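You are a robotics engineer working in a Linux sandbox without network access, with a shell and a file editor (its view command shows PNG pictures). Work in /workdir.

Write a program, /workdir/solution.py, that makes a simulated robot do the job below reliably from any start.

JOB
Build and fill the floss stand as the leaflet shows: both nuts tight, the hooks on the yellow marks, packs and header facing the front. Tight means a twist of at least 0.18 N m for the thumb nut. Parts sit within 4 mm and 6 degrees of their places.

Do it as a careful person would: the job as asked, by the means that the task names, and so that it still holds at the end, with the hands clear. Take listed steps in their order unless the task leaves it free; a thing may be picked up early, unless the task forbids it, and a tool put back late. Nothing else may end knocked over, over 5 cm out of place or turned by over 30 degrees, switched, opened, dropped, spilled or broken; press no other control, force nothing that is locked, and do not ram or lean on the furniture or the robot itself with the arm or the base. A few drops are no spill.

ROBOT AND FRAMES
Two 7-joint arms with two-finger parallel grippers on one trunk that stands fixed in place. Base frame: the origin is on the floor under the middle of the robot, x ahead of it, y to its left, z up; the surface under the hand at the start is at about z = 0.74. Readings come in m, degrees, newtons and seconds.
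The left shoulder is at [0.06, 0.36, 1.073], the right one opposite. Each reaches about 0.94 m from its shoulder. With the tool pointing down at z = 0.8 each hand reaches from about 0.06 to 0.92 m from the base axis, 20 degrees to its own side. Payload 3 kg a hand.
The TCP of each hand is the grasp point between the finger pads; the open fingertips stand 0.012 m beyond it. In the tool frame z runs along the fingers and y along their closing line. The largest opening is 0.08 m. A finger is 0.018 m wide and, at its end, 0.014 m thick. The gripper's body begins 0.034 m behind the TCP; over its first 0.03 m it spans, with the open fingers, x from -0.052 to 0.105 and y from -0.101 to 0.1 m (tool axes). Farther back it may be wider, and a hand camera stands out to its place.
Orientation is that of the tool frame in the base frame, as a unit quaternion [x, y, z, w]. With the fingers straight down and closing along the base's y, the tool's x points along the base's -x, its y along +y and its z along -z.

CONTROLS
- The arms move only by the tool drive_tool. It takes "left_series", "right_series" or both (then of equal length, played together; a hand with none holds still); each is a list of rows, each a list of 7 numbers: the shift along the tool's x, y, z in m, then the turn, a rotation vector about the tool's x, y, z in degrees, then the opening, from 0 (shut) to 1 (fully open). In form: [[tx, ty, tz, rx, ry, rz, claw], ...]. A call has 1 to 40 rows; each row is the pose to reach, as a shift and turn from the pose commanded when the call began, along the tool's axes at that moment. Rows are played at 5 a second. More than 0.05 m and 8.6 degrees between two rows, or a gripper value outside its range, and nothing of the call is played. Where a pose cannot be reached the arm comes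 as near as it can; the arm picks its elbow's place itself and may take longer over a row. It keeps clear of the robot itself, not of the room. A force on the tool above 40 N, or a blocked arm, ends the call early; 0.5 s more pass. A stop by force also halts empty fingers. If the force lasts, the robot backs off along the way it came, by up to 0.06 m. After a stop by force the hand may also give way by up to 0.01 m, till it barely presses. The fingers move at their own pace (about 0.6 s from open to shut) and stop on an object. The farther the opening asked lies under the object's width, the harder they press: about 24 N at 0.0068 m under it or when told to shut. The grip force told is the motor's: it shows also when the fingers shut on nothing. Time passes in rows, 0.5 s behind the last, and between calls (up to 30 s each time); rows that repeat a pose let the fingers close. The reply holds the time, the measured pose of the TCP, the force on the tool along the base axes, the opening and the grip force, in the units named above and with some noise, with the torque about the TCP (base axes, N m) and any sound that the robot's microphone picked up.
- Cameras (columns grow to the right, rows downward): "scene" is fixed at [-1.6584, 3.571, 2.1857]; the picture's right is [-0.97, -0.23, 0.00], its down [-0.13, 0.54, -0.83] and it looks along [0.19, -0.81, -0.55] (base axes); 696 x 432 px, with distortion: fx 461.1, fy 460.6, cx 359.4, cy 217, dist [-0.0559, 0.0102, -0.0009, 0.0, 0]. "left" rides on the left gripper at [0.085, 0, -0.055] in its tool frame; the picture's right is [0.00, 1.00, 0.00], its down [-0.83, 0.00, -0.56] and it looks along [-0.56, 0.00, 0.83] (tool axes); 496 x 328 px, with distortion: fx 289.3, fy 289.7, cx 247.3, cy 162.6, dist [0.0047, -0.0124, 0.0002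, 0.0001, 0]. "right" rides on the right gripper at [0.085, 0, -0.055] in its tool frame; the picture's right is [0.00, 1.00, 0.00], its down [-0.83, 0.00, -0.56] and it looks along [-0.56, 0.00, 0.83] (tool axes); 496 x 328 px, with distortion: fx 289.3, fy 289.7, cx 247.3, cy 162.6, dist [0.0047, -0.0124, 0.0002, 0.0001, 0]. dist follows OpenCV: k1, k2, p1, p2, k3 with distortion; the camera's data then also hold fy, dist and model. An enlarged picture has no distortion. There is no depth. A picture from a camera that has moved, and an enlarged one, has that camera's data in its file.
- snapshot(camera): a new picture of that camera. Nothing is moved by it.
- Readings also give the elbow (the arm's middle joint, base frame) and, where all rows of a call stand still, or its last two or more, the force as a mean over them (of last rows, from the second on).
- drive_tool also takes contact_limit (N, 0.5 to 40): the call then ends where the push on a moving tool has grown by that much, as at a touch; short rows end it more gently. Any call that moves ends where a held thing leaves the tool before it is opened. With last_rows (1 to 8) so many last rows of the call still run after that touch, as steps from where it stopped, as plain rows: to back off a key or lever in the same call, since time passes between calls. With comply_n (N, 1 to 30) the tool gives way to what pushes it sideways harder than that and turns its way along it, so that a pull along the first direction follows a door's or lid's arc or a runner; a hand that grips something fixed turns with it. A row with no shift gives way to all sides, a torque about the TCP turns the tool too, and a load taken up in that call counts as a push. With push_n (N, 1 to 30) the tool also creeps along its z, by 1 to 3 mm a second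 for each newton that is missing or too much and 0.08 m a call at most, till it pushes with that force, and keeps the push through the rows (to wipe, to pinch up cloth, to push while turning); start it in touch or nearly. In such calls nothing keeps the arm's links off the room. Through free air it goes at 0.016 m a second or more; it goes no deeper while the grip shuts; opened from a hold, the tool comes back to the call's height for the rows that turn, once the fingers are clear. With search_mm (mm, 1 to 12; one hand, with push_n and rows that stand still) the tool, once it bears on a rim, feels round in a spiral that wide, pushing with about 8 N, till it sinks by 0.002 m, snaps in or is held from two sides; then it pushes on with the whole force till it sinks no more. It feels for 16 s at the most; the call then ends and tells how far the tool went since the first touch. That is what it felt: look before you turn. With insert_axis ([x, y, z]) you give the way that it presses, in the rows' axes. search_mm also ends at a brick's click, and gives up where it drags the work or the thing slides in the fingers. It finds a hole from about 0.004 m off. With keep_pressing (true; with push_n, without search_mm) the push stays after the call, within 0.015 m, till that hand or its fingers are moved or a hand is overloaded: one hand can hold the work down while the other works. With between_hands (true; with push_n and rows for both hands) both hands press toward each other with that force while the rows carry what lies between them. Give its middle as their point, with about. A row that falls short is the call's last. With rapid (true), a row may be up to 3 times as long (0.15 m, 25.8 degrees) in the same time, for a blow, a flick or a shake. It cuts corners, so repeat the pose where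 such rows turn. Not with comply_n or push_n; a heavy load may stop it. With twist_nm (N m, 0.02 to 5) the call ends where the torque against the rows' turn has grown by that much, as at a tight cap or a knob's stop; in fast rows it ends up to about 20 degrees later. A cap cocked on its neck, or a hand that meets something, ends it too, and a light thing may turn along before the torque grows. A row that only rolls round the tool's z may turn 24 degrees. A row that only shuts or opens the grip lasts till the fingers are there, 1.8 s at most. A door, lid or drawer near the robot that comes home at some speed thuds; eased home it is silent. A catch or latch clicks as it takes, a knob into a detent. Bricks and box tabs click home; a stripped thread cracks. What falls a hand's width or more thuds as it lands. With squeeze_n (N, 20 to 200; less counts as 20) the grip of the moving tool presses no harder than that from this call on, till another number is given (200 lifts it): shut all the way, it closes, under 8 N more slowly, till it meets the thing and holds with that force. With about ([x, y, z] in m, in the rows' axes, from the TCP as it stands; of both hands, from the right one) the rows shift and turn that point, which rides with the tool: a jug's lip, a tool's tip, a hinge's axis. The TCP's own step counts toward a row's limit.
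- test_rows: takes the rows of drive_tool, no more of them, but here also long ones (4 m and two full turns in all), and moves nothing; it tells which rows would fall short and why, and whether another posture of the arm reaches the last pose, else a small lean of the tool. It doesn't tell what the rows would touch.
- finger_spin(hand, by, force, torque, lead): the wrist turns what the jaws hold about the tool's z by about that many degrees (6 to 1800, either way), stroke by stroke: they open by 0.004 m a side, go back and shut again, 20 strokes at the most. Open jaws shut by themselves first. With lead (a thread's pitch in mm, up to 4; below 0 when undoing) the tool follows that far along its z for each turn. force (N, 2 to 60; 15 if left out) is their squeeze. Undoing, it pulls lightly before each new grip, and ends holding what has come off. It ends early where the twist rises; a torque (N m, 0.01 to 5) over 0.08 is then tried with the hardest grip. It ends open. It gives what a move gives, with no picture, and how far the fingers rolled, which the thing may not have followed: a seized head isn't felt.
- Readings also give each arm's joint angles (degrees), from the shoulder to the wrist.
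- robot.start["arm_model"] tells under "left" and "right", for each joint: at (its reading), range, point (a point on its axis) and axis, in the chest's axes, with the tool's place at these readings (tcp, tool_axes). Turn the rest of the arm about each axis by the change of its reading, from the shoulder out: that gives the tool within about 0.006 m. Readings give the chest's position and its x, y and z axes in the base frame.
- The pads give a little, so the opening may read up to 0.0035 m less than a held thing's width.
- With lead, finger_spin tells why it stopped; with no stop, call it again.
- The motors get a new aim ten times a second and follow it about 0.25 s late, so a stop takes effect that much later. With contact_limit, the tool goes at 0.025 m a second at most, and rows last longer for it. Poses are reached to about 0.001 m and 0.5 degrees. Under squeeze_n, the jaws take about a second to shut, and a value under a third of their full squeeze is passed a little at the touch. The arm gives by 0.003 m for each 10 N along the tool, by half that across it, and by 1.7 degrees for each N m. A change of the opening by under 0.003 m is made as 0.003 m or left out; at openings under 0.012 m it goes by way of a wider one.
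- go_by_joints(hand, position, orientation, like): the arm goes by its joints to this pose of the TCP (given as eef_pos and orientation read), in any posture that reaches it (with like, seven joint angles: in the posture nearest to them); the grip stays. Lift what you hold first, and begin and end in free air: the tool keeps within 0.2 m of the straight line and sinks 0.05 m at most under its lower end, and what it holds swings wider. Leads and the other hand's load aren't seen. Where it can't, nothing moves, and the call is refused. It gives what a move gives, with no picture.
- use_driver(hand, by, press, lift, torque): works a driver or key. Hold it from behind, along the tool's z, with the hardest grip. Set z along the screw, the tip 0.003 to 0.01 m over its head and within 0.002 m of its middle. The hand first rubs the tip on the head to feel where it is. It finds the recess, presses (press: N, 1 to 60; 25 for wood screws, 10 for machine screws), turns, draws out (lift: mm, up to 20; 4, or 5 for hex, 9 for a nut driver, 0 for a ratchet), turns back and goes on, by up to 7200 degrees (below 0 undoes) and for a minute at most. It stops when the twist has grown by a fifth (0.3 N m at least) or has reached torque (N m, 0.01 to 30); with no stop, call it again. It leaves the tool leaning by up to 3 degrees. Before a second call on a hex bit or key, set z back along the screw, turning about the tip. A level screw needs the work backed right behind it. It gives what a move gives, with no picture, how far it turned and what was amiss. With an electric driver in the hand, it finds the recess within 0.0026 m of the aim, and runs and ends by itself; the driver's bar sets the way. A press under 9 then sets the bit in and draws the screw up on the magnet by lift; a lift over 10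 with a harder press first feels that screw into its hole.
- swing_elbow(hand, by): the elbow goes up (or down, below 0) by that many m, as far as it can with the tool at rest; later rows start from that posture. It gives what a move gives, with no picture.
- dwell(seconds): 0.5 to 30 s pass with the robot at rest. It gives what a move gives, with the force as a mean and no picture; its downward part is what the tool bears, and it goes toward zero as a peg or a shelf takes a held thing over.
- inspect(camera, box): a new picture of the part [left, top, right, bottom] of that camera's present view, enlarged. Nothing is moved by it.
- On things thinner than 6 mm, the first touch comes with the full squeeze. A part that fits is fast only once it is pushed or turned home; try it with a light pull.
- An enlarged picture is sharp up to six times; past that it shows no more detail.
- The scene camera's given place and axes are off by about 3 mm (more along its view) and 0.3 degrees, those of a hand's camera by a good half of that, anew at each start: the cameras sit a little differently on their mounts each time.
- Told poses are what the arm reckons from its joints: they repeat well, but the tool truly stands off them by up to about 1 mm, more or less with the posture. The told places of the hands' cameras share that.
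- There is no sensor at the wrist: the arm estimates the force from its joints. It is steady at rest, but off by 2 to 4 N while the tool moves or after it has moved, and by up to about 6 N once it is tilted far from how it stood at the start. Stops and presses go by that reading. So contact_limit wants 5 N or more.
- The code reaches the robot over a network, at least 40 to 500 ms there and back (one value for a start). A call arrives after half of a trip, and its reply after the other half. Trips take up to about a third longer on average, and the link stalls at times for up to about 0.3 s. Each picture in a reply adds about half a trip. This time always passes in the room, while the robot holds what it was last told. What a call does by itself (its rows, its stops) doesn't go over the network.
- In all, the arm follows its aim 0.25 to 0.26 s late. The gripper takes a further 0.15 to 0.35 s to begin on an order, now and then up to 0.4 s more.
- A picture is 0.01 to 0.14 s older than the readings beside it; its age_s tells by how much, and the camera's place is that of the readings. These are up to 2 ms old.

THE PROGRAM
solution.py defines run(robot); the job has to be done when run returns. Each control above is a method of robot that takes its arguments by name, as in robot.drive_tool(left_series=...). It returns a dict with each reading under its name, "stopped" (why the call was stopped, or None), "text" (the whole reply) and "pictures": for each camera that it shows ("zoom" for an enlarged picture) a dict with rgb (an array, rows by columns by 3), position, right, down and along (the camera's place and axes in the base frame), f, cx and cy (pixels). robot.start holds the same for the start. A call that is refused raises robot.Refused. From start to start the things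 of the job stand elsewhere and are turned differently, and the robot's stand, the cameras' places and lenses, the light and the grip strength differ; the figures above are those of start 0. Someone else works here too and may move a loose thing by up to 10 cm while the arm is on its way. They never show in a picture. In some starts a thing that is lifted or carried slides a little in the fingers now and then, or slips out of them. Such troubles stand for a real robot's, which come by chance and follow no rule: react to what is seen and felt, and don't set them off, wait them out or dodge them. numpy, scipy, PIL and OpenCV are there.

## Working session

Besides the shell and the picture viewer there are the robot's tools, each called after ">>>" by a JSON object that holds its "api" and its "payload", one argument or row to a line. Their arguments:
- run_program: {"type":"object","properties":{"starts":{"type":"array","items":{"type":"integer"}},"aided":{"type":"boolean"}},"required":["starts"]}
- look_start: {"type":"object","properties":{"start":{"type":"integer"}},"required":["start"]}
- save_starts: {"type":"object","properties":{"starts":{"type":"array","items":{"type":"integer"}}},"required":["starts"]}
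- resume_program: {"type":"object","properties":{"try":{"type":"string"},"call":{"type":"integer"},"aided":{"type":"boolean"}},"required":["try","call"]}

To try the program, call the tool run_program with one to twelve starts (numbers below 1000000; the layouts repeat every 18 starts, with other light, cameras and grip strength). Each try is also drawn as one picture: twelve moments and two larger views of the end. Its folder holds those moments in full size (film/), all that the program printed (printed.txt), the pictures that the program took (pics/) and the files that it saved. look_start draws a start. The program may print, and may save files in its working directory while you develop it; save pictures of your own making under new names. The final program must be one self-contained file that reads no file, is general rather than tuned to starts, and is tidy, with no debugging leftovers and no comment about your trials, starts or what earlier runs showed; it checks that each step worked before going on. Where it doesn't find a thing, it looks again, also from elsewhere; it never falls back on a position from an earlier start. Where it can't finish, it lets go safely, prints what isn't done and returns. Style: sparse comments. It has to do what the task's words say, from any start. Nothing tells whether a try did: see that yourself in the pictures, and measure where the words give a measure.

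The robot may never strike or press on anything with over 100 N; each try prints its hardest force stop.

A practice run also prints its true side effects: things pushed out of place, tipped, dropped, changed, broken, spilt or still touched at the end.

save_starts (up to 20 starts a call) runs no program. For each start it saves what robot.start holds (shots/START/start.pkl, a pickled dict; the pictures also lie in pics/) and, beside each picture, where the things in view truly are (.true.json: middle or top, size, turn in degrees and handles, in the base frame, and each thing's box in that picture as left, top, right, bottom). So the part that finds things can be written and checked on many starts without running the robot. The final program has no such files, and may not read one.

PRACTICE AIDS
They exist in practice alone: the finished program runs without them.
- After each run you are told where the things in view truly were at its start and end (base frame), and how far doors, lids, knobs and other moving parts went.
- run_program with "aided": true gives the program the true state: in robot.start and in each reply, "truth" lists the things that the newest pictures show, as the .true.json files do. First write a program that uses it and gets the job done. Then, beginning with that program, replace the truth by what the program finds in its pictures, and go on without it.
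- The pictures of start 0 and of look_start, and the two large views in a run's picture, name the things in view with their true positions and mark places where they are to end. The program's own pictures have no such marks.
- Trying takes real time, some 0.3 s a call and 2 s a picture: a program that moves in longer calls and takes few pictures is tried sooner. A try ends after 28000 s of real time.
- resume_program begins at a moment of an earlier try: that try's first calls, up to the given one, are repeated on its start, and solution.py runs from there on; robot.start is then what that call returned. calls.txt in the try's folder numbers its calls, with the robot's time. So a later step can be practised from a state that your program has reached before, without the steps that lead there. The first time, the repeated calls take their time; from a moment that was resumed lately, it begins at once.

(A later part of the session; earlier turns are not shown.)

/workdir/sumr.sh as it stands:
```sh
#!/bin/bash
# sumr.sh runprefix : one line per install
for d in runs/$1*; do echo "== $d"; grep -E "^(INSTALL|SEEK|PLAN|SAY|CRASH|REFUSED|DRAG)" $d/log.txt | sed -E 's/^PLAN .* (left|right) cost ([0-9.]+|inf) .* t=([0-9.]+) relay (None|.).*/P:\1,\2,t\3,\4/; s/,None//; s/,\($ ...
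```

```bash
cd /workdir && cat arm.py
```

```text
UP = np.array([0.0, 0.0, 1.0])
MOUNT = shift(85, 0, -55) @ turn("y", -np.degrees(np.arctan2(85, 125))) @ turn("z", 90)
FULL_OPENING, DRAG_OPENING = 80, 8
UPPER_ARM, LOWER_ARM, REACH = 0.3266, 0.3928, 0.7175


class Trouble(Exception):
    pass


class Thing:
    """Something in the room. It moves with its parent: a holder, the stand or a hand."""

    def __init__(self, name, shape, T, parent=None):
        self.name, self.shape, self.parent = name, shape, parent
        self.T = T

    @property
    def T(self):
        return self.parent.T @ self.local if self.parent else self.local

    @T.setter
    def T(self, T):
        self.local = inv(self.parent.T) @ T if self.parent else T

    def attach(self, parent, T):
        self.parent = parent
        self.T = T

    def root(self):
        return self.parent.root() if isinstance(self.parent, Thing) else self

    def at(self, x=0.0, y=0.0, z=0.0):
        return (self.T @ shift(x, y, z))[:3, 3]

    def middle(self):
        return apply(self.T, self.shape.ball[0])

    def dots(self, point, radius):
        dots = apply(self.T, self.shape.dots)
        distances = np.linalg.norm(dots - point, axis=1)
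        return dots[distances < max(radius, distances.min() + 15 * MM)]


class Part(Thing):
    def __init__(self, kind, T, holder=None):
        super().__init__(kind.name, kind.shape, T, holder)
        self.kind, self.holder, self.slot = kind, holder, self.local
        self.tight, self.misses = False, []

    def missed(self, T):
        """How often the fingers have failed to get it at about this pose."""
        return sum(np.linalg.norm(apply(T, self.shape.ball[0]) - point) < 25 * MM for point in self.misses)


def camera_pose(picture):
    axes = np.array([picture[k] for k in ("right", "down", "along")]).T
    return pose(picture["position"], Rotation.from_matrix(axes).as_matrix())


class Hand:
    def __init__(self, robot, side, table, things):
        self.robot, self.side, self.table, self.things = robot, side, table, things
        self.sign = 1 if side == "left" else -1
        self.shoulder = np.array([0.06, 0.36 * self.sign, 1.073])
        self.other, self.thickness, self.random = None, 0, np.random.default_rng(0)
        self.read(robot.start)
        self.opening = self.width
        self.mount = MOUNT
        self.offset = pose((self.T @ MOUNT)[:3, 3] - robot.start["pictures"][side]["position"])

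    @property
    def held(self):
        return next((thing for thing in self.things if thing.parent is self), None)

    def read(self, reply):
        self.T = pose(reply[self.side + "_eef_pos"], Rotation.from_quat(reply[self.side + "_orientation"]).as_matrix())
        self.aimed = self.T
        self.width = reply[self.side + "_width"] / MM
        self.joints = np.array(reply[self.side + "_joint angles"])
        return reply["stopped"] or ""

    def bearing(self, point):
        return np.degrees(np.arctan2(point[1] - self.shoulder[1], point[0] - self.shoulder[0]))

    def posture(self, T):
        """With the elbow up: the joint angles, the wrist's distance from the shoulder and the forearm's pose."""
        z = T[:3, 2]
        hub = T[:3, 3] - 0.207 * z - self.shoulder
        out = unit(hub - hub @ z * z)
        for _ in range(5):
            wrist = hub - 0.088 * out
            length = np.linalg.norm(wrist)
            slope = np.arccos(wrist[2] / length)
            upper, lower = (np.arccos(max(-1, min(1, (a * a + length ** 2 - b * b) / (2 * a * length))))
                            for a, b in ((UPPER_ARM, LOWER_ARM), (LOWER_ARM, UPPER_ARM)))
            ahead = unit(wrist * [1, 1, 0])
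            link, axis = (ahead * np.sin(a) + UP * np.cos(a) for a in (slope + lower, slope + lower + 0.211))
            across = axis - axis @ z * z
            out = unit(out + unit(across) * np.copysign(min(1, 4 * np.linalg.norm(across)), across @ out))
        hinge = cross(out, z)
        joints = np.r_[np.degrees([-self.sign * np.arctan2(ahead[1], ahead[0]), slope - upper - 0.255, 0, upper + lower + 0.466]),
                       angle(cross(UP, ahead), hinge, -self.sign * axis), angle(axis, z, hinge),
                       wrapped(angle(out, -T[:3, 0], -self.sign * z), -45)]
        up = unit(cross(-link, hinge))
        up *= np.copysign(1, up[2])
        return joints, length, pose(self.shoulder + wrist, np.c_[-link, cross(link, up), up])

    def strain(self, T):
        """Below 1 where the pose is in reach, and the lower the easier for the arm."""
        joints, length, _ = self.posture(T)
        shares = np.abs(joints[3:] - [0, 0, 72, -45]) / [165, 150, 97, 150]
        return max(*shares, (30 - joints[1]) / 50, 1 + 8 * (length - REACH + 0.003)) - 0.002 * (1 - shares[3])

    def body(self, T=None, width=None):
        T = self.T if T is None else T
        return [(hand_shape(round(width or self.width)), T), (FOREARM, self.posture(T)[2])]

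    def room(self, poses, shape=None, skipped=()):
        """For each pose, how far the arm and its load are from everything else."""
        shape = shape or hand_shape(round(self.width))
        if self.held and self.held not in skipped:
            shape = Shape().add(shape).add(self.held.shape, self.held.local)
        around = [(t.shape, t.T) for t in (self.table, *self.things) if t not in (self.held, *skipped)]
        if self.other not in skipped:
            around += self.other.body()
        return np.minimum(clearance(shape, poses, around), clearance(FOREARM, [self.posture(T)[2] for T in poses], around))

    def leeway(self, poses, shape=None, skipped=()):
        """Like room, but -1 where a pose is out of reach or meets the table."""
        poses, shape = np.reshape(poses, (-1, 4, 4)), shape or hand_shape(round(self.width))
        x, z = ((inv(self.table.T) @ poses)[:, ::2] @ np.c_[shape.dots, np.ones(len(shape.dots))].T).swapaxes(0, 1)
        good = ((x < -1.2 * MM) | (z > 1.2 * MM)).all(1)
        good[good] = [self.strain(T) < 1 for T in poses[good]]
        gaps = np.full(len(poses), -1.0)
        if good.any():
            gaps[good] = self.room(poses[good], shape, skipped)
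        return gaps

    def effort(self, part, grasps, ways):
        """For each grasp, a cost of holding the part along its way and coming or going at the way's end."""
        tools = ways @ np.array([grasp.T for grasp in grasps])[:, None]
        thickness = np.array([round(grasp.thickness) for grasp in grasps])
        stages = [(tools[:, -1] @ shift(z=-back), PLAY) for back in (0, 25, 50)] + [(T, 0) for T in tools.swapaxes(0, 1)[:-1]]
        gaps, costs = np.ones(len(tools)), np.full(len(tools), np.inf)
        for (poses, play), width in product(stages, set(thickness)):
            some = (gaps > -2 * MM) & (thickness == width)
            gaps[some] = np.minimum(gaps[some], self.leeway(poses[some], hand_shape(width, play), (part, self.other)))
        for k in np.flatnonzero(gaps > -2 * MM):
            costs[k] = 6 * np.exp(-gaps[k] / (4 * MM)) + 3 * max(map(self.strain, tools[k])) ** 4
        return costs

    def turns(self, A, B, shares):
        """The tool's turns at shares of the way from A to B, with the joints turning evenly."""
        first, last = (self.posture(T)[0] for T in (A, B))
        j = (first + np.outer([0, 1, *shares], last - first)).T
        R = (Rotation.from_euler("ZY", np.c_[-self.sign * j[0], j[1] + j[3]], degrees=True)
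             * Rotation.from_euler("ZYZ", np.c_[-self.sign * j[4], j[5], -self.sign * j[6]], degrees=True))
        errors = (R[:2].inv() * Rotation.from_matrix([A[:3, :3], B[:3, :3]])).as_rotvec()
        return R[2:] * Rotation.from_rotvec(np.c_[1 - shares, shares] @ errors)

    def glide(self, goals, step):
        """Poses on straight lines through the goals."""
        poses = []
        for A, B in zip([self.aimed, *goals], goals):
            distance, sweep = apart(A, B)
            by_joints = sweep > 5 and np.abs(self.posture(A)[0] - self.posture(B)[0]).max() > 25
            if by_joints:
                R = self.turns(A, B, np.linspace(0, 1, 31))
                sweep = 30 * np.degrees((R[:-1].inv() * R[1:]).magnitude().max())
            shares = np.linspace(0, 1, 1 + int(np.ceil(max(distance * MM / step, sweep / 7) - 1e-6)))[1:]
            if len(shares):
                R = self.turns(A, B, shares) if by_joints else Slerp([0, 1], Rotation.from_matrix([A[:3, :3], B[:3, :3]]))(shares)
                poses += map(pose, A[:3, 3] + np.outer(shares, B[:3, 3] - A[:3, 3]), R.as_matrix())
        return poses or [self.aimed]

    def play(self, poses, **options):
        """Drives through the poses and tells whether a touch ended the move."""
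        for first in range(0, len(poses), 24):
            some = poses[first:first + 24]
            moves = [untwist(inv(self.aimed) @ T) for T in some]
            rows = [np.r_[d[:3], np.degrees(d[3:]), min(self.opening / FULL_OPENING, 1)].tolist() for d in moves]
            stopped = self.read(self.robot.drive_tool(**{self.side + "_series": rows}, **options))
            part = self.held
            if part and ("left the tool" in stopped or self.width < self.thickness - 3):
                self.lose()
                raise Trouble(f"the {part.name} slipped out of the fingers")
            if "as much as was asked" in stopped:
                return True
            short = "push_n" not in options and (apart(self.T, some[-1]) > (12, 3)).any()
            if stopped and "left the tool" not in stopped or short:
                raise Trouble(f"the {self.side} hand was held up ({stopped or 'it fell short'})")
            # The joints stick a little, so only part of the miss is taken as an error of the aim.
            self.aimed = some[-1] @ twist(0.4 * untwist(inv(some[-1]) @ self.T))
        return False

    def lose(self):
        part = self.held
        part.attach(None, part.T)
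        self.things.remove(part)

    def go(self, *goals, step=0.02, **options):
        return self.play(self.glide(goals, step), **options)

    def feel(self, *goals, force=8, step=0.004):
        return self.go(*goals, step=step, contact_limit=force)

    def drag(self, tool, shifts):
        """Puts the fingertips on a thing at the tool's pose and draws it through the shifts."""
        self.open(DRAG_OPENING)
        self.visit(raised(tool, 8) @ shift(z=-35))
        if not self.feel(raised(tool, 8), raised(tool, -9), force=5, step=0.003):
            raise Trouble(f"the {self.side} hand's fingertips felt nothing")
        self.play([pose(offset) @ self.T for offset in [(0, 0, 0), *shifts]], push_n=7, insert_axis=(-self.T[2, :3]).tolist())
        self.aimed = self.T
        self.go(raised(self.T, 8), raised(self.T, 8) @ shift(z=-35), step=0.008)

    def settle(self, goal):
        for _ in range(3):
            if (apart(self.T, goal) > (0.45, 0.35)).any():
                self.go(goal, step=0.004)

    def open(self, width):
        if abs(width - self.opening) > 1:
            self.opening = width
            self.play([self.aimed])

    def release(self, T=None):
        """Opens and backs off; a part that this hand held is left at T."""
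        if self.held:
            self.held.attach(None, T)
        self.aimed = self.T
        self.open(self.thickness + PLAY)
        self.go(self.aimed @ shift(z=-50), step=0.012)

    def toll(self, way):
        """The length of a way. It counts for more where the load would fall far, or near the table's edge."""
        stations = np.array([self.T, *way])
        cost = sum(apart(A, B).sum() for A, B in zip(stations, way)) * MM
        if self.held:
            points = (inv(self.table.T) @ stations @ self.held.local @ pose(self.held.shape.ball[0]))[:, :3, 3]
            x, _, z = np.linspace(points[:-1], points[1:], 8).T
            cost += np.linalg.norm(np.diff(points, axis=0), axis=1) @ (15 * z + 8 * np.exp(-x.clip(0) / 0.06)).mean(1)
        return cost

    def route(self, goal):
        """Stations on a way to the goal that stays in reach and keeps clear of everything."""
        ends = np.array([self.T, goal])
        end_gaps = self.room(ends)
        most_strain = max(1.025, self.strain(self.T) + 0.01)
        ways = []
        for back, rise, pull in product((0, 0.07), (0, 0.03, 0.06, 0.1, 0.15, 0.2, 0.26, 0.33), (0, 0.06, 0.15)):
            level = ends[:, 2, 3].min() + rise
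            a, b = ends @ pose((0, 0, -back))
            vias = [pose(np.r_[pull * unit(self.shoulder - T[:3, 3])[:2], max(level - T[2, 3], 0)]) @ T for T in (a, b)]
            ways += [[a, *middle, b, goal] for middle in (vias, vias[:1], vias[1:])]
        for spread in np.linspace(0.02, 0.08, 200 if self.held else 30):
            offsets = self.random.normal((-0.3, 0, 0), 1, (2, 3)) * spread
            offsets[0, 2] = abs(offsets[0, 2])
            ways.append([*(pose(offset) @ T for offset, T in zip(offsets, ends)), goal])
        best, least = None, np.inf
        for toll, way in sorted(zip(map(self.toll, ways), ways), key=lambda item: item[0]):
            if toll > least - 0.05:
                break
            poses = np.array(self.glide(way, 0.015))
            # Near its ends the way cannot be roomier than they are.
            near = (end_gaps - 0.002 + 0.2 * np.linalg.norm(poses[:, None, :3, 3] - ends[:, :3, 3], axis=2)).min(1)
            gap, cost = 1.0, toll
            for k in range(min(4, len(poses))):
                if cost < least:
                    gaps = self.room(poses[k::4])
                    gap = gaps[gaps < near[k::4]].min(initial=gap) if max(map(self.strain, poses[k::4])) < most_strain else 0
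                    cost = toll + 5 * np.exp(-gap / 0.0055) if gap > 0.004 else np.inf
            if cost < least:
                best, least = way, cost
        if best is None:
            raise Trouble(f"the {self.side} hand has no free way")
        return best

    def travel(self, goal):
        if (apart(self.T, goal) > (2, 1)).any():
            self.play(self.glide(self.route(goal), 0.025 if self.held else 0.04))

    def straighten(self, most):
        """Brings the elbow back up where it has wandered off to the side; tells how far a joint was off."""
        like = self.posture(self.T)[0]
        drift = np.abs(self.joints - like).max()
        if not self.held and 15 < drift < most:
            with suppress(self.robot.Refused):
                self.read(self.robot.go_by_joints(hand=self.side, position=self.T[:3, 3].tolist(), like=like.tolist(),
                                                  orientation=Rotation.from_matrix(self.T[:3, :3]).as_quat().tolist()))
        return drift

    def visit(self, goal):
        """Travels to the goal with the elbow up; a large change of posture is made away from the work."""
        self.travel(goal)
        if self.straighten(70) >= 70 and abs(self.joints[2]) > 60:
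            self.park()
            self.travel(goal)

    def withdraw(self):
        """Frees the empty fingers after a mishap."""
        self.aimed = self.T
        if self.opening < self.thickness or self.room([self.T])[0] < 15 * MM:
            self.open(max(self.opening, self.thickness + PLAY))
            for T in (self.T @ shift(z=-50), raised(self.T, 50)):
                if self.leeway([T])[0] > 0:
                    return self.feel(T, force=15, step=0.005)

    def park(self):
        self.travel(pose((0.68, 0.46 * self.sign, 1.1)) @ aim())
        self.straighten(360)

    def vantage(self, point, yaw, pitch, distance):
        """The tool's pose that has the point in the middle of its camera's picture."""
        return pose(point) @ aim(yaw, pitch) @ pose(R=MOUNT[:3, :3]) @ pose((0, 0, -distance)) @ inv(MOUNT)

    def views(self, point, field, yaw, pitch, distance, sides=(0,)):
        """Pictures of the point from about that direction, the camera so many mm to the side for each."""
        self.other.park()
        poses = np.array([[self.vantage(point, yaw + a, pitch + b, distance + c) @ shift(y=side) for side in sides]
                          for c, b, a in product((0, 0.05, 0.1, 0.2), (0, -10, 10, 25), (0, -12, 12, -25, 25))])
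        gaps = self.leeway(poses).reshape(len(poses), -1).min(1)
        if gaps.max() < 5 * MM:
            raise Trouble(f"the {self.side} hand finds no place to look from")
        views = []
        for T in sorted(poses[np.argmax(np.minimum(gaps, 20 * MM))], key=lambda T: apart(self.T, T)[0]):
            self.visit(T)
            views.append(self.photo(point, field))
        return views

    def vantages(self, point, subjects, whim):
        """Two poses that show the most of the subjects (things, each with points on it) from different sides."""
        poses = np.array([self.vantage(point, self.bearing(point) + yaw, pitch, distance)
                          for distance, pitch, yaw in product((0.35, 0.4, 0.47), (20, 30, 40), range(-90, 91, 15))])
        poses = poses[self.leeway(poses) > 20 * MM]
        if not len(poses):
            raise Trouble(f"the {self.side} hand finds no place to look from")
        eyes = (poses @ MOUNT)[:, :3, 3]
        worth = np.linalg.norm(eyes - point, axis=1) ** -0.5 * (1 - 0.3 * np.array([*map(self.strain, poses)]) ** 4)
        worth *= self.random.uniform(1 - whim, 1, len(worth))
        for subject, dots in subjects:
            dots = dots[thinned(len(dots), 40)]
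            P, origins = np.tile(dots, (len(eyes), 1)), np.repeat(eyes, len(dots), axis=0)
            covers = [(t.shape, t.T) for t in self.things if t is not subject] + self.other.body()
            hidden = np.any([shape.hides(T, P, origins) for shape, T in covers], axis=0)
            worth *= 1.02 - hidden.reshape(len(eyes), -1).mean(1)
        rays = unit(eyes - point)
        spread = np.linalg.norm(np.cross(rays[:, None], rays), axis=2).clip(0.05, 0.8)
        pair = np.unravel_index(np.argmax(np.outer(worth, worth) * spread), spread.shape)
        return sorted(poses[list(pair)], key=lambda T: apart(self.T, T).sum())

    def zoom(self, box):
        picture = self.robot.inspect(camera=self.side, box=[int(round(b)) for b in box])["pictures"]["zoom"]
        tool = self.offset @ camera_pose(picture) @ inv(MOUNT)
        return View(picture, tool @ self.mount, [self.body()[0], self.other.body()[0]])

    def photo(self, point=None, field=None):
        """A picture of a field so many mm wide around the point, or of the whole view."""
        size = np.array([496, 324])
        if field is None:
            return self.zoom([0, 0, *size])
        q = apply(inv(self.T @ self.mount), point)
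        half = size / 2 * np.clip(field * MM / q[2] * 289 / size[0], 1 / 6, 1)
        middle = np.clip(q[:2] / q[2] * 289 + size / 2, half, size - half)
        return self.zoom([*(middle - half), *(middle + half)])

    def calibrate(self):
        """Finds how the camera sits on its mount from the open fingers in its picture."""
        views = [self.zoom(box) for box in ((70, 225, 190, 328), (310, 225, 430, 328))]
        for view in views:
            view.T, view.blockers = MOUNT, []
        T, quality = fit(pad_shape(self.width), np.eye(4), views, (1.3, 1.3, 3, 0.15, 0.15, 0.15), frame=MOUNT)
        if quality > 0.5:
            self.mount = inv(T) @ MOUNT
```

```bash
cd /workdir && cat vis.py
```

```text
from collections import namedtuple
from contextlib import suppress
from functools import cached_property, lru_cache
from itertools import permutations, product

import cv2
import numpy as np
from numpy.linalg import inv
from scipy.spatial.transform import Rotation, Slerp

MM = 0.001
BINS = 12
COLOURS = ("dark", "pale", "green", "yellow", "pink", "blue")


def unit(v):
    v = np.asarray(v, float)
    return v / np.maximum(np.linalg.norm(v, axis=-1, keepdims=True), 1e-12)


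def pose(p=(0, 0, 0), R=None):
    T = np.eye(4)
    T[:3, 3] = p
    if R is not None:
        T[:3, :3] = R
    return T


def turn(axis, degrees):
    return pose(R=Rotation.from_euler(axis, degrees, degrees=True).as_matrix())


def shift(x=0.0, y=0.0, z=0.0):
    return pose(np.array([x, y, z]) * MM)


def twist(d):
    return pose(d[:3], Rotation.from_rotvec(d[3:]).as_matrix())


def untwist(T):
    return np.r_[T[:3, 3], Rotation.from_matrix(T[:3, :3]).as_rotvec()]


def apply(T, P):
    return np.asarray(P) @ T[:3, :3].T + T[:3, 3]


def aim(yaw=0.0, pitch=0.0):
    """The tool's turn: fingers down, tipped toward the heading yaw by pitch."""
    return turn("ZY", [yaw, 180 - pitch])


def heading(T):
    return np.degrees(np.arctan2(T[1, 0], T[0, 0]))


def raised(T, mm):
    return shift(z=mm) @ T


def both(half, middle=0.0):
    return (middle - half, middle + half)


def apart(A, B):
    """The distance (mm) and the angle (degrees) between two poses."""
    d = untwist(inv(A) @ B)
    return np.array([np.linalg.norm(d[:3]) / MM, np.degrees(np.linalg.norm(d[3:]))])


def cross(a, b):
    return np.array([a[1] * b[2] - a[2] * b[1], a[2] * b[0] - a[0] * b[2], a[0] * b[1] - a[1] * b[0]])


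def angle(a, b, axis):
    return np.degrees(np.arctan2(cross(a, b) @ axis, a @ b))


def wrapped(degrees, middle=0.0):
    return (degrees - middle + 180) % 360 + middle - 180


class Shape:
    """Edges, solids and coloured spots of a rigid part, given in mm."""

    def __init__(self):
        self.edges, self.solids, self.corners, self.spots = [], [], [], []

    def line(self, a, b, radius=0.0):
        self.edges.append(np.r_[a, b, radius] * MM)
        return self

    def loop(self, points):
        for a, b in zip(points, np.roll(points, 1, axis=0)):
            self.line(a, b)
        return self

    def rect(self, x, y, z):
        spans = [np.broadcast_to(s, 2) for s in (x, y, z)]
        first = next(i for i in range(3) if spans[i][0] != spans[i][1])
        return self.loop([[spans[i][a if i == first else b] for i in range(3)]
                          for a, b in ((0, 0), (1, 0), (1, 1), (0, 1))])

    def rod(self, a, b, radius):
        return self.line(a, b, radius).line(a, b, -radius)

    def solid(self, x, y, z):
        limits = np.r_[x[1], y[1], z[1], -x[0], -y[0], -z[0]] * MM
        self.solids.append(np.c_[np.vstack([np.eye(3), -np.eye(3)]), limits])
        self.corners += [np.array(p) * MM for p in product(x, y, z)]
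        return self

    def box(self, x, y, z, foot=True):
        self.solid(x, y, z).rect(x, y, z[1])
        if foot:
            self.rect(x, y, z[0])
        for a in x:
            for b in y:
                self.line((a, b, z[0]), (a, b, z[1]))
        return self

    def drum(self, radius, z, sides=24):
        ring = np.array([[np.cos(a), np.sin(a), 0] for a in np.arange(sides) * 2 * np.pi / sides])
        walls = np.c_[unit(ring + np.roll(ring, 1, axis=0)), np.full(sides, radius * np.cos(np.pi / sides) * MM)]
        self.solids.append(np.vstack([walls, [0, 0, 1, z[1] * MM], [0, 0, -1, -z[0] * MM]]))
        for height in z:
            self.loop(ring * radius + [0, 0, height])
        return self.rod((0, 0, z[0]), (0, 0, z[1]), radius)

    def paint(self, colour, xs, ys, zs):
        self.spots += [(colour, np.array([x, y, z]) * MM)
                       for x in np.ravel(xs) for y in np.ravel(ys) for z in np.ravel(zs)]
        return self

    def add(self, other, T=np.eye(4)):
        self.edges += [np.r_[apply(T, e[:3]), apply(T, e[3:6]), e[6]] for e in other.edges]
        for s in other.solids:
            normals = s[:, :3] @ T[:3, :3].T
            self.solids.append(np.c_[normals, s[:, 3] + normals @ T[:3, 3]])
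        self.corners += [apply(T, p) for p in other.corners]
        self.spots += [(colour, apply(T, p)) for colour, p in other.spots]
        return self

    @cached_property
    def dots(self):
        lines = [np.linspace(e[:3], e[3:6], int(np.linalg.norm(e[:3] - e[3:6]) / 0.012) + 2) for e in self.edges]
        return np.unique(np.vstack(lines + self.corners).round(5), axis=0)

    @cached_property
    def ball(self):
        middle = (self.dots.min(0) + self.dots.max(0)) / 2
        return middle, np.linalg.norm(self.dots - middle, axis=1).max()

    def laid(self, R, point):
        """The pose, turned like R, with the middle above the point and the lowest edge at its height."""
        R = pose(R=R[:3, :3])
        return pose(point - np.r_[apply(R, self.ball[0])[:2], apply(R, self.dots)[:, 2].min()]) @ R

    def distance(self, Ts, P):
        """For each of the poses, about how far the nearest of the points lies from the solids."""
        P = P @ Ts[:, :3, :3].transpose(0, 2, 1) + Ts[:, None, :3, 3]
        P = P.astype(np.float32).transpose(0, 2, 1)
        return np.min([(s[:, :3] @ P - s[:, 3:]).max(1).min(1) for s in map(np.float32, self.solids)], axis=0)

    def hides(self, T, P, eye):
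        P, eye = apply(inv(T), P), apply(inv(T), eye)
        hidden = np.zeros(len(P), bool)
        for s in self.solids:
            outside = (eye @ s[:, :3].T >= s[:, 3]).any(-1)
            room = s[:, 3] - 0.12 * MM - P @ s[:, :3].T
            rate = (eye - P) @ s[:, :3].T
            t = room / np.where(np.abs(rate) < 1e-12, 1e-12, rate)
            enter = np.where(rate < -1e-12, t, 0).max(1).clip(0)
            hidden |= outside & (enter < np.where(rate >= -1e-12, t, 1).min(1).clip(None, 1))
        return hidden


def clearance(shape, Ts, obstacles, most=0.05):
    """For each of its poses, about how far the shape is from the obstacles, up to most."""
    Ts = np.asarray(Ts)
    gaps = np.full(len(Ts), most)
    middle, radius = shape.ball
    for other, T in obstacles:
        between = inv(T) @ Ts
        near = other.distance(between, middle[None]) < radius + most
        if near.any():
            found = np.minimum(other.distance(between[near], shape.dots), shape.distance(inv(between[near]), other.dots))
            gaps[near] = np.minimum(gaps[near], found)
    return gaps


class View:
    """A picture with its camera's pose (axes: right, down, along)."""

    def __init__(self, picture, T, blockers=()):
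        self.T = T
        self.f, self.centre = picture["f"], np.array([picture["cx"], picture["cy"]])
        self.rgb = picture["rgb"]
        self.size = np.array(self.rgb.shape[1::-1])
        self.image = cv2.GaussianBlur(self.rgb.astype(np.float32), (0, 0), 0.8)
        self.blockers = list(blockers)
        self.maps = {}

    def project(self, P):
        q = (P - self.T[:3, 3]) @ self.T[:3, :3]
        return q[..., :2] / np.maximum(q[..., 2:], 1e-3) * self.f + self.centre

    def sees(self, P, things, margin=3):
        uv = self.project(P)
        seen = ((uv > margin) & (uv < self.size - 1 - margin)).all(-1)
        for shape, T in [*things, *self.blockers]:
            seen[seen] = ~shape.hides(T, P[seen], self.T[:3, 3])
        return seen

    def outline(self, shape, T, others=(), gap=5.0, margin=3):
        """Visible points on the edges, their normals in the picture and their edges' numbers."""
        E = np.array(shape.edges)
        A, B = apply(T, E[:, :3]), apply(T, E[:, 3:6])
        length = np.linalg.norm(self.project(A) - self.project(B), axis=1)
        counts = np.clip(np.round(length / gap), length > 1.5, 150).astype(int)
        edge = np.repeat(np.arange(len(E)), counts)
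        t = (np.arange(len(edge)) - np.repeat(np.cumsum(counts) - counts, counts) + 0.5) / counts[edge]
        along = unit(B - A)[edge]
        P = A[edge] + t[:, None] * (B - A)[edge]
        P += E[edge, 6:] * unit(np.cross(along, P - self.T[:3, 3]))
        seen = self.sees(P, [(shape, T), *others], margin)
        P, along, edge = P[seen], along[seen], edge[seen]
        d = unit(self.project(P + along * 1e-4) - self.project(P))
        return P, np.c_[-d[:, 1], d[:, 0]], edge

    def edge_maps(self, slack):
        """For each direction, how surely an edge lies within slack pixels."""
        if 0 not in self.maps:
            image = cv2.GaussianBlur(self.image, (0, 0), 0.8)
            level = image.mean(2, keepdims=True) + 40
            gx, gy = (cv2.Sobel(image, cv2.CV_32F, *d) / 8 / level for d in ((1, 0), (0, 1)))
            xx, xy, yy = (cv2.GaussianBlur(m.mean(2), (0, 0), 0.7) for m in (gx * gx, gx * gy, gy * gy))
            strength = np.sqrt(np.hypot(xx - yy, 2 * xy))
            floor = 3 * np.median(strength) + 0.003
            angle = 0.5 * np.arctan2(2 * xy, xx - yy)
            sure = strength ** 2 / (strength ** 2 + floor ** 2) * (0.6 + 0.4 * strength / (strength + 4 * floor))
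            self.maps[0] = np.array([sure * np.cos(angle - k * np.pi / BINS) ** 12 for k in range(BINS)], np.float32)
        slack = int(round(slack))
        if slack not in self.maps:
            disc = cv2.getStructuringElement(cv2.MORPH_ELLIPSE, (2 * slack + 1,) * 2)
            self.maps[slack] = np.array([cv2.GaussianBlur(cv2.dilate(cv2.blur(m, (3, 3)), disc), (0, 0), 0.5 * slack)
                                         for m in self.maps[0]])
        return self.maps[slack]

    def ignore(self, things):
        """Wipes the edges of the things off the edge maps, and edges in a tangle."""
        known = np.zeros((BINS, *self.rgb.shape[:2]), np.uint8)
        for shape, T in things:
            P, normal, _ = self.outline(shape, T, things, gap=2.0)
            u, v = np.rint(self.project(P)).astype(int).T
            for k in (-1, 0, 1):
                known[(direction_bins(normal) + k) % BINS, v, u] = 1
        known = np.array([cv2.dilate(m, np.ones((7, 7), np.uint8)) for m in known])
        tangle = cv2.blur(self.edge_maps(2).min(0), (21, 21))
        self.maps = {0: self.maps[0] * (1 - 0.8 * known) / (1 + 8 * tangle)}

    def colour_maps(self):
        """How well each pixel fits each of COLOURS, after balancing on the grey table."""
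        if "colour" not in self.maps:
            pixels = self.image[::4, ::4].reshape(-1, 3)
            grey = np.ptp(pixels, axis=1) < 0.35 * pixels.max(1)
            r, g, b = np.moveaxis(self.image / np.median(pixels[grey], axis=0) + 0.03, 2, 0)
            top = np.maximum(np.maximum(r, g), b)
            tint = 1 - np.minimum(np.minimum(r, g), b) / top
            margins = dict(dark=np.minimum(0.62 - top, 0.4 - tint), pale=np.minimum(top - 0.66, 0.3 - tint),
                           green=1 - np.maximum(r, b) / g - 0.14, yellow=np.minimum(1 - b / g - 0.3, r / g - 0.9),
                           pink=np.minimum(1 - g / r - 0.2, b / g - 0.9), blue=1 - r / b - 0.3)
            self.maps["colour"] = np.array([np.clip(0.5 + margins[c] / 0.16, 0, 1) for c in COLOURS], np.float32)
        return self.maps["colour"]

    def lookup(self, maps, layers, P):
        uv = np.rint(self.project(P)).astype(int)
        inside = ((uv >= 0) & (uv < self.size)).all(-1)
        uv[~inside] = 0
        return maps[layers, uv[..., 1], uv[..., 0]] * inside

    def tint(self, shape, T, others=()):
        """How well the coloured spots of a shape agree with the picture."""
        layers = np.array([COLOURS.index(colour) for colour, _ in shape.spots], int)
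        P = apply(T, np.reshape([p for _, p in shape.spots], (-1, 3)))
        seen = self.sees(P, [(shape, T), *others])
        hits = self.lookup(self.colour_maps(), layers, P)
        return min((hits[seen & (layers == k)].mean() for k in set(layers[seen])), default=0.6)

    def match(self, P, normal, edge, reach):
        """Offsets (pixels) from the points to the picture's edges along their normals, and their weights."""
        steps = np.arange(-reach - 2, reach + 2.01, 0.5)
        line = self.project(P)[:, None] + steps[:, None] * normal[:, None]
        side = np.c_[normal[:, 1], -normal[:, 0]][:, None]
        profile = sum(cv2.remap(self.image, (line + k * side).astype(np.float32), None, cv2.INTER_LINEAR,
                                borderMode=cv2.BORDER_REPLICATE) for k in (-1.5, 0, 1.5)) / 3
        slope = profile[:, 2:] - profile[:, :-2]
        index = np.arange(len(P))
        near = [np.clip(index + k, 0, len(P) - 1) for k in (-1, 1)]
        slope = (slope + sum(slope[np.where(edge[n] == edge, n, index)] for n in near)) / 3
        g = np.sqrt((slope ** 2).mean(2))
        steps = steps[2:-2]
        left, mid, right = g[:, :-2], g[:, 1:-1], g[:, 2:]
        floor = 0.008 * (profile.mean((1, 2))[:, None] + 40)
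        merit = (mid >= left) * (mid > right) * np.sqrt(np.maximum(mid / floor - 0.5, 0)) * np.exp(-(steps / reach) ** 2)
        k = merit.argmax(1)
        a, b, c = left[index, k], mid[index, k], right[index, k]
        offset = steps[k] + 0.25 * (a - c) / np.minimum(a - 2 * b + c, -1e-6)
        weight = (merit[index, k] > 0) * b ** 2 / (b ** 2 + (1.5 * floor[:, 0]) ** 2)
        return np.clip(offset, -reach - 2, reach + 2), weight


def direction_bins(normal):
    return np.rint(np.arctan2(normal[:, 1], normal[:, 0]) / np.pi * BINS).astype(int) % BINS


def thinned(count, most):
    return np.unique(np.linspace(0, count - 1, min(count, most)).astype(int))


def jacobian(view, P, normal, frame):
    """Pixels that each point moves along its normal for a small twist of the frame."""
    axes = frame[:3, :3].T
    moves = np.concatenate([np.broadcast_to(axes[:, None], (3, *P.shape)),
                            np.cross(axes[:, None], P - frame[:3, 3])])
    return ((view.project(P + 1e-5 * moves) - view.project(P)) * normal).sum(2).T / 1e-5


def explore(shape, T, views, sigma, frame, others):
    """The twist of the frame that best lays the outline on the pictures' edges, by random search."""
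    sets = []
    for view in views:
        P, normal, _ = view.outline(shape, T, others)
        if len(P) >= 5:
            keep = thinned(len(P), 160)
            P, normal = P[keep], normal[keep]
            spread = np.linalg.norm(jacobian(view, P, normal, frame) * sigma, axis=1).mean()
            sets.append((view, apply(inv(frame), P), direction_bins(normal), spread))
    if not sets:
        return np.zeros(6)
    random = np.random.default_rng(0)
    best, scale = np.zeros((1, 6)), 1.3
    while True:
        tries = np.vstack([best, best[random.integers(len(best), size=1500)] + random.normal(size=(1500, 6)) * scale])
        d = tries * sigma
        R = frame[:3, :3] @ Rotation.from_rotvec(d[:, 3:]).as_matrix()
        origin = apply(frame, d[:, :3])
        score = -0.004 * (tries ** 2).sum(1)
        for view, local, bins, spread in sets:
            P = local @ R.transpose(0, 2, 1) + origin[:, None]
            maps = view.edge_maps(np.clip(0.2 * spread * scale, 1, 8))
            score += view.lookup(maps, bins, P).sum(1) / sum(len(s[1]) for s in sets)
        best = tries[np.argsort(-score)[:40]]
        if scale * max(s[3] for s in sets) < 2:
            return best[0] * sigma
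        scale *= 0.5


def fit(shape, T, views, sigma, frame=None, others=(), wide=True):
    """Pose near T that the pictures show, and about the share of its edges that all of them show.

    sigma is the doubt in T: mm along and degrees about the axes of frame (the part's own if None)."""
    frame = T if frame is None else frame
    sigma = np.maximum(sigma, 1e-4) * np.r_[[MM] * 3, [np.pi / 180] * 3]
    d = explore(shape, T, views, sigma, frame, others) if wide else np.zeros(6)
    rest = inv(frame) @ T
    shares = []
    for reach in (4, 3, 2, 2):
        here = frame @ twist(d)
        rows, shares = [], []
        for view in views:
            P, normal, edge = view.outline(shape, here @ rest, others, gap=3.0)
            if len(P) >= 8:
                offset, weight = view.match(P, normal, edge, reach)
                J = jacobian(view, P, normal, pose(here[:3, 3], frame[:3, :3]))
                rows.append(np.c_[J, offset, weight])
                shares.append((np.abs(offset) < 1.3) * np.minimum(1.25 * weight, 1))
        if not rows:
            return T, 0.0
        rows = np.vstack(rows)
        J, offset, weight = rows[:, :6], rows[:, 6], rows[:, 7]
        step = np.zeros(6)
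        for _ in range(6):
            w = weight / (1 + ((J @ step - offset) / (0.35 * reach)) ** 2) ** 2 / 1.5 ** 2
            step = np.linalg.solve(J.T @ (J * w[:, None]) + np.diag(sigma ** -2), J.T @ (w * offset) - d / sigma ** 2)
        d = d + step
    return frame @ twist(d) @ rest, np.sqrt(np.concatenate(shares).mean() * min(map(np.mean, shares)))


def search(shape, view, height, xs, ys, yaws, count=1):
    """Best upright poses of a shape within ranges of x and y, with their scores."""
    grid = np.array(np.meshgrid(np.arange(*xs, 4 * MM), np.arange(*ys, 4 * MM), [0.0])).reshape(3, -1).T
    middle = grid.mean(0)
    layers = np.array([COLOURS.index(colour) for colour, _ in shape.spots])
    spots = np.array([p for _, p in shape.spots])
    colours, edges = view.colour_maps(), view.edge_maps(2)
    found = []
    for yaw in yaws:
        T = pose(middle + [0, 0, height]) @ turn("z", yaw)
        hits = view.lookup(colours, layers, apply(T, spots) + (grid - middle)[:, None])
        tint = np.exp(np.mean([np.log(hits[:, layers == k].mean(1) + 0.02) for k in set(layers)], axis=0))
        for k in np.argsort(-tint)[:count * 40]:
            found.append((tint[k], pose(grid[k] - middle) @ T))
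    scored = []
    for tint, T in sorted(found, key=lambda f: -f[0])[:300]:
        P, normal, _ = view.outline(shape, T, gap=4.0)
        if len(P) > 5:
            scored.append((tint * view.lookup(edges, direction_bins(normal), P).mean() ** 0.5, T))
    best = []
    for score, T in sorted(scored, key=lambda s: -s[0]):
        if len(best) < count and all(np.linalg.norm(T[:3, 3] - B[:3, 3]) > 25 * MM for _, B in best):
            best.append((score, T))
    return best


def hunt(shape, poses, views, offsets, count):
    """Of the poses, each shifted by each of the offsets, those whose outline fits the pictures' edges best."""
    found = []
    for T in poses:
        score = np.ones(len(offsets))
        for view in views:
            P, normal, _ = view.outline(shape, T)
            keep = thinned(len(P), 50)
            hopeful = score >= np.quantile(score, 0.8)
            hits = view.lookup(view.edge_maps(3), direction_bins(normal[keep]), P[keep] + offsets[hopeful, None])
            score[hopeful] *= hits.sum(1) / (len(keep) + 2)
            score[~hopeful] = 0
        for _ in range(3):
            k = score.argmax()
            best = pose(offsets[k]) @ T
            found.append((score[k] * (0.3 + views[0].tint(shape, best)), best))
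            score[np.linalg.norm(offsets - offsets[k], axis=1) < 30 * MM] = 0
    best = []
    for _, T in sorted(found, key=lambda f: -f[0]):
        if len(best) < count and all((apart(T, B) > (20, 14)).any() for B in best):
            best.append(T)
    return best


def likeness(shape, T, views, others):
    """From 0 to 1, how well the shape at T explains new edges and colours in the pictures."""
    scores = []
    for view in views:
        P, normal, _ = view.outline(shape, T, others, gap=3.0)
        fresh = view.lookup(view.edge_maps(1), direction_bins(normal), P).sum() / (len(view.outline(shape, T, gap=3.0)[0]) + len(P) + 4) * 2
        scores.append(fresh * (0.4 + 0.6 * view.tint(shape, T, others)))
    return np.mean(scores)
```

```bash
cd /workdir && ./sumr.sh 028 | cut -c1-260; cat seg.sh; cat dev.py
```

```text
== runs/028_start72

post #16 P:left,2.6,t15 
post #46 P:left,0.6,t15 
bar #74 P:left,2.4,t16 
hook #106 P:right,2.5,t3 
hook #139 P:left,2.7,t3 
hook #171 P:left,2.7,t3 
pink pack #197 P:right,0.8,t1 !slip S 1-2 at 621 -100 748 up 1.0 0.0 -0.0 err -1 0 1 tilt 90 P:- DRAG left tilt 20 by -66 0 S 3-4 at 564 -100 748 up 1.0 0.0 -0.0 err -0 1 1 tilt 90 P:left,2.5,t1 
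green pack #265 P:right,1.0,t1 !slip S 5-6 at 619 -189 748 up 1.0 0.0 0.0 err -1 1 1 tilt 90 P:- DRAG left tilt 0 by -60 0 S 7-8 at 570 -190 748 up 1.0 0.0 0.0 err -1 0 1 tilt 90 P:right,4.1,t1 !did not go in P:right,0.0,t1 !did not go in P:right,0.0,t1 !did n
blue pack #385 P:right,1.2,t1 !slip S 9-10 at 560 -327 749 up 1.0 0.0 -0.1 err -0 1 -0 tilt 95 P:right,3.0,t1 
header #429 P:right,2.0,t2.5 !slip S 11-12 at 806 -81 770 up -0.9 0.1 0.4 err -1 -1 1 tilt 64 P:- DRAG right tilt 50 by 90 -156 !hand's fingertips felt nothing S 13-14 at 813 -78 756 up -1.0 -0.1 -0.0 err -2 0 -0 tilt 90 P:- DRAG right tilt 50 by 104 -60 S 15-

== runs/028_start74

post #16 P:left,3.4,t15 
post #43 P:left,0.3,t15 
bar #72 P:right,0.9,t16 
hook #104 P:left,2.5,t3 
hook #132 P:left,2.3,t3 
hook #158 P:left,2.5,t3 !slip S 1-2 at 691 372 779 up 0.1 -0.0 1.0 err -1 -0 0 tilt 5 P:left,4.2,t3 
pink pack #199 P:left,0.4,t1 !slip S 3-5 at 556 -179 748 up 1.0 0.0 0.0 err -0 -0 1 tilt 90 P:left,4.4,t1 
green pack #256 P:right,1.0,t1 !slip S 6-7 at 540 -249 750 up 1.0 0.1 -0.1 err -0 -1 1 tilt 95 P:right,2.7,t1 !hand was held up (it fell short) S 8-9 at 539 -249 750 up 1.0 0.1 -0.1 err -1 -1 1 tilt 95 P:right,3.0,t1 !hand was held up (it fell short) S 10-11 a
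blue pack #372 P:right,0.9,t1 !slip S 12-13 at 546 -115 748 up 1.0 0.0 0.0 err -0 -1 1 tilt 90 P:left,1.9,t1 !hand was held up (it fell short) S 14-15 at 546 -115 748 up 1.0 0.0 0.0 err -0 -1 1 tilt 90 P:left,3.1,t1 !hand was held up (it fell short) S 16-17 at
header #497 P:right,1.5,t2.5 !slip S 26-27 at 817 -95 747 up -1.0 0.0 -0.1 err -1 -1 -0 tilt 86 P:- DRAG right tilt 35 by 65 -38 S 28-29 at 884 -132 742 up -1.0 0.0 0.0 err -0 -1 1 tilt 90 P:- DRAG right tilt 35 by 45 -78 S 30-31 at 928 -210 742 up -1.0 0.0 0.

== runs/028_start77

post #17 P:left,3.7,t15 
post #43 P:left,0.7,t15 
bar #71 P:right,0.7,t16 
hook #106 P:left,2.3,t3 
hook #137 P:left,2.2,t3 !slip S 1-2 at 582 69 748 up 0.1 -1.0 0.0 err -1 0 0 tilt 90 P:left,3.8,t3,RELAY 
hook #200 P:left,2.4,t3 
pink pack #227 P:right,0.5,t1 !slip S 3-4 at 609 -131 748 up 1.0 0.0 -0.0 err 0 0 1 tilt 90 P:- DRAG left tilt 0 by -51 0 S 5-6 at 561 -131 748 up 1.0 0.0 0.0 err -1 0 1 tilt 90 P:left,1.4,t1 
green pack #295 P:right,0.6,t1 !slip S 7-8 at 602 -68 748 up 1.0 0.0 -0.0 err -0 -1 1 tilt 90 P:- DRAG left tilt 0 by -45 0 S 9-10 at 563 -68 748 up 1.0 0.0 0.0 err -1 -0 1 tilt 90 P:right,6.7,t1 !did not go in P:right,0.0,t1 !did not go in P:right,0.0,t1 !did
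blue pack #403 P:right,0.5,t1 !slip S 11-12 at 586 -158 747 up 1.0 0.0 0.0 err 0 -0 0 tilt 90 P:- DRAG left tilt 0 by -26 15 S 13-14 at 563 -145 748 up 1.0 0.0 0.0 err -0 0 1 tilt 90 P:right,2.7,t1 
header #465 P:right,4.9,t2.5 !slip S 15-16 at 819 -184 747 up -1.0 -0.0 -0.1 err -1 -0 1 tilt 84 P:- DRAG right tilt 20 by 0 -195 S 17-18 at 820 -354 742 up -1.0 0.0 -0.0 err -0 -0 1 tilt 90 P:- DRAG right tilt 0 by -82 -246 S 19-20 at 738 -600 742 up -1.0 0.0

#!/bin/bash
# seg.sh run n [lines [skip]] : log of the n-th INSTALL, joints cut
awk -v n=$2 '/^INSTALL/{k++} k==n' runs/$1/log.txt | sed 's/ posi=.*like=\[[^]]*\] orie=\[[^]]*\]//; s/ j=.* sw=[-0-9]*//; s/contact_limit/cl/' | tail -n +${4:-1} | head -${3:-60} | cut -c1-${W:-150}


# ---------------- development only ----------------
import pickle, time, sys, traceback
np.set_printoptions(precision=2, suppress=True, linewidth=220)
LOG = open("log.txt", "w")
def log(*a):
    print(*a, file=LOG, flush=True)
def six(T):
    d = untwist(T); return np.r_[d[:3] / MM, np.degrees(d[3:])]
def swivel(side, r):
    S = np.array([.06, .36 if side == "left" else -.36, 1.073]); T = pose(r[side + "_eef_pos"], Rotation.from_quat(r[side + "_orientation"]).as_matrix())
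    d = T[:3, 3] - .207 * T[:3, 2] - S; d = unit(d - .088 * unit(d - d @ T[:3, 2] * T[:3, 2])); e = np.array(r[side + "_elbow"]) - S
    up = unit(np.array([0, 0, 1.]) - d[2] * d); return np.degrees(np.arctan2(e @ np.cross(up, d), e @ up))
FAULTS, DROPPED, JOB, RNG = {}, set(), [], np.random.default_rng(0)
class Spy:
    def __init__(s, robot):
        s.r = robot; s.start = robot.start; s.Refused = robot.Refused; s.n = 0; s.truth = {}
        global RNG
        RNG = np.random.default_rng(int(abs(robot.start["left_eef_pos"][0]) * 1e5))
        if "left" not in (s.start.get("pictures") or {}):
            s.start = dict(robot.dwell(seconds=0.5))
            s.start["pictures"] = {h: robot.snapshot(camera=h)["pictures"][h] for h in ("left", "right")}
    def __getattr__(s, name):
        f = getattr(s.r, name)
        def call(**kw):
            r = None
            if name == "drive_tool" and JOB and len(kw) == 1:
                (key, rows), = kw.items(); hand = getattr(JOB[0], key[:-7]); part = hand.held
                if part and len(rows) > 5 and rows[0][6] == 0 and FAULTS.get(part.name.split()[-1], 0) > 0 and id(part) not in DROPPED:
                    FAULTS[part.name.split()[-1]] -= 1; DROPPED.add(id(part))
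                    rows = rows[:RNG.integers(1, len(rows))]; wide = min((hand.thickness + 22) / 80, 1)
                    r = dict(f(**{key: rows + [rows[-1][:6] + [wide]] * 4 + [rows[-1]] * 5})); r["stopped"] = "the held thing left the tool (injected)"
            try: r = r or f(**kw); s.n += 1
            except s.Refused as e: log("REFUSED", name, str(e)[:200]); raise
            if r.get("truth"): s.truth = r["truth"]
            if name in ("inspect", "snapshot"):
                return r
            side = kw.get("hand") or ("left" if "left_series" in kw else "right")
            opts = {k: v for k, v in kw.items() if not k.endswith("_series")}
            rows = kw.get(side + "_series", [])
            if name == "test_rows":
                log(s.n, name, r["text"]); return r
            o = " ".join(f"{k[:4]}={v}" for k, v in opts.items() if k not in ("hand", "position", "like", "orientation"))
            stop = (r["stopped"] or "").replace("the force on the tool changed by as much as was asked; the commanded pose now lies on the row's line, as far along as the tool got", "touch").replace("stopped in ", "")
            log(f"#{s.n} {name[:2]} {side[0]}{len(rows)} {o} {' '.join(f'{v*1000:.1f}' for v in r[side+'_eef_pos'])} F={' '.join(f'{v:.0f}' for v in r[side+'_ft_force'])} w={r[side+'_width']*1000:.1f} j={' '.join(f'{v:.0f}' for v in r[side+'_joint angles'])} sw={swivel(side, r):.0f}", "STOP " + stop if stop else "")
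            extra = [l for l in r["text"].split("\n") if l and not l.startswith(("time_s", "left_", "right_", "chest", "truth", "hardest", "stop")) and "joints allow" not in l]
            if extra: log("   NOTE", " | ".join(extra)[:300])
            return r
        return call
def draw(view, items):
    im = cv2.resize(view.rgb[:, :, ::-1], None, fx=2, fy=2, interpolation=cv2.INTER_CUBIC).copy()
    for shape, T, others, col in items:
        P, _, _ = view.outline(shape, T, others, gap=3.0)
        for u in view.project(P):
            cv2.circle(im, tuple(np.rint((u + 0.5) * 2 - 0.5).astype(int)), 1, col, -1)
    return im[::-1, ::-1]
_fit = fit
FITS = [0]; QUIET = []; RANKS = [0]
def fit(shape, T, views, sigma, frame=None, others=(), wide=True):
    R, q = _fit(shape, T, views, sigma, frame, others, wide)
    if QUIET: return R, q
    FITS[0] += 1
    name = next((k for k, v in globals().items() if v is shape), None) or next((k.name.replace(" ", "_") for k in PACK_KINDS if k.shape is shape), "?")
    f = T if frame is None else frame
    c = lambda v: " ".join(f"{x:.1f}" for x in v)
    log(f"   fit{FITS[0]} {name} q={q:.2f} d={c(((R @ inv(T) @ f)[:3,3]-f[:3,3])*1000)} r={c(six(R @ inv(T))[3:])} at={c(R[:3,3]*1000)}")
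    for k, v in enumerate(views):
        cv2.imwrite(f"fit{FITS[0]:03d}_{k}.jpg", draw(v, [(shape, R, others, (0, 0, 255))]))
    pickle.dump((name, shape.__dict__, T, [(dict(rgb=v.rgb, f=v.f, cx=v.centre[0], cy=v.centre[1]), v.T, [(s.__dict__, B) for s, B in v.blockers]) for v in views], sigma, frame, [(s.__dict__, B) for s, B in others], R), open(f"fit{FITS[0]:03d}.pkl", "wb"))
    return R, q
def wrap(cls, name):
    def deco(g):
        f = getattr(cls, name); setattr(cls, name, lambda *a, **k: g(f, *a, **k))
    return deco
@wrap(Job, "__init__")
def _(f, self, robot): JOB[:] = [self]; f(self, robot)
@wrap(Sight, "rank")
def _(f, self, part, poses, views, homes):
    QUIET.append(1); t = time.process_time(); r = f(self, part, poses, views, homes); QUIET.pop(); RANKS[0] += 1
    log(f"   rank{RANKS[0]} {part.name} {time.process_time() - t:.0f}s", *(f"[{s:.2f} at {' '.join(f'{v*1000:.0f}' for v in apply(T, part.shape.ball[0]))} up {' '.join(f'{v:.1f}' for v in T[2, :3])}]" for s, T in r[:3]))
    for k, v in enumerate(views): cv2.imwrite(f"rank{RANKS[0]:02d}_{k}.jpg", draw(v, [(part.shape, r[0][1], self.around(), (0, 0, 255))]))
    pickle.dump((part.name, poses, [(dict(rgb=v.rgb, f=v.f, cx=v.centre[0], cy=v.centre[1]), v.T, [(s.__dict__, B) for s, B in v.blockers]) for v in views], [(s.__dict__, B) for s, B in self.around()], r), open(f"rank{RANKS[0]:02d}.pkl", "wb"))
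    return r
@wrap(Sight, "seek")
def _(f, self, part, seat):
    n, last = RANKS[0], part.middle(); key = dict(green="mint", blue="waxed", pink="berry").get(part.name.split()[0], part.name)
    try: return f(self, part, seat)
    finally:
        m = part.middle(); ts = [t for t in self.left.robot.truth if key in t["name"] and "holder" not in t["name"] and "block" not in t["name"]]
        t = min(ts, key=lambda t: np.linalg.norm(t["centre"] - m), default=None); c = lambda v: " ".join(f"{x:.0f}" for x in v)
        log(f"SEEK {part.name} from {c(last * 1000)} ranks {n + 1}-{RANKS[0]}", f"at {c(m * 1000)} up {' '.join(f'{v:.1f}' for v in part.T[2, :3])}" if part in self.things else "NONE",
            t and f"err {c((m - t['centre']) * 1000)} tilt {t['tilt']}")
        pickle.dump([(t.name, t.T, t is part, t.root() is self.base) for t in self.things], open(f"seek{RANKS[0]:02d}.pkl", "wb"))
@wrap(Job, "plan")
def _(f, self, part, seat):
    t = time.process_time(); h, relay = r = f(self, part, seat)
    log(f"PLAN {part.name} none" if not h.hand else f"PLAN {part.name} {h.hand.side} cost {h.cost:.1f} at {h.grasp.T[:3, 3] * 1000} z {h.grasp.T[:3, 2]} t={h.grasp.thickness} relay {relay and (relay.grasp.T[:3, 3] * 1000, relay.grasp.T[:3, 2])} {time.process_time() - t:.0f}s")
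    return r
@wrap(Hand, "drag")
def _(f, self, tool, shifts):
    log(f"DRAG {self.side} tilt {np.degrees(np.arccos(-tool[2, 2])):.0f} by {shifts[-1][0] * 1000:.0f} {shifts[-1][1] * 1000:.0f}"); return f(self, tool, shifts)
@wrap(Job, "install")
def _(f, self, part, seat, *a):
    log(f"INSTALL {part.name} from call {self.robot.n}"); return f(self, part, seat, *a)
@wrap(Sight, "confirm")
def _(f, self, part, seat, *a):
    r = f(self, part, seat, *a); log(f"CONFIRM {part.name} {r}"); return r
_print = print
def print(*a, **k):
    if "file" not in k: _print("SAY", *a, file=LOG, flush=True)
    _print(*a, **k)
_run = run
def run(robot):
    t0 = time.process_time()
    try:
        (globals().get("trial") or _run)(Spy(robot))
    except Exception:
        e = sys.exc_info(); m = f"CRASH {e[1]!r} " + " > ".join(f"{f.name}:{f.line[:60]}" for f in traceback.extract_tb(e[2])[1:][-5:]); log(m); print(m[:110])
    log("cpu", time.process_time() - t0)
```

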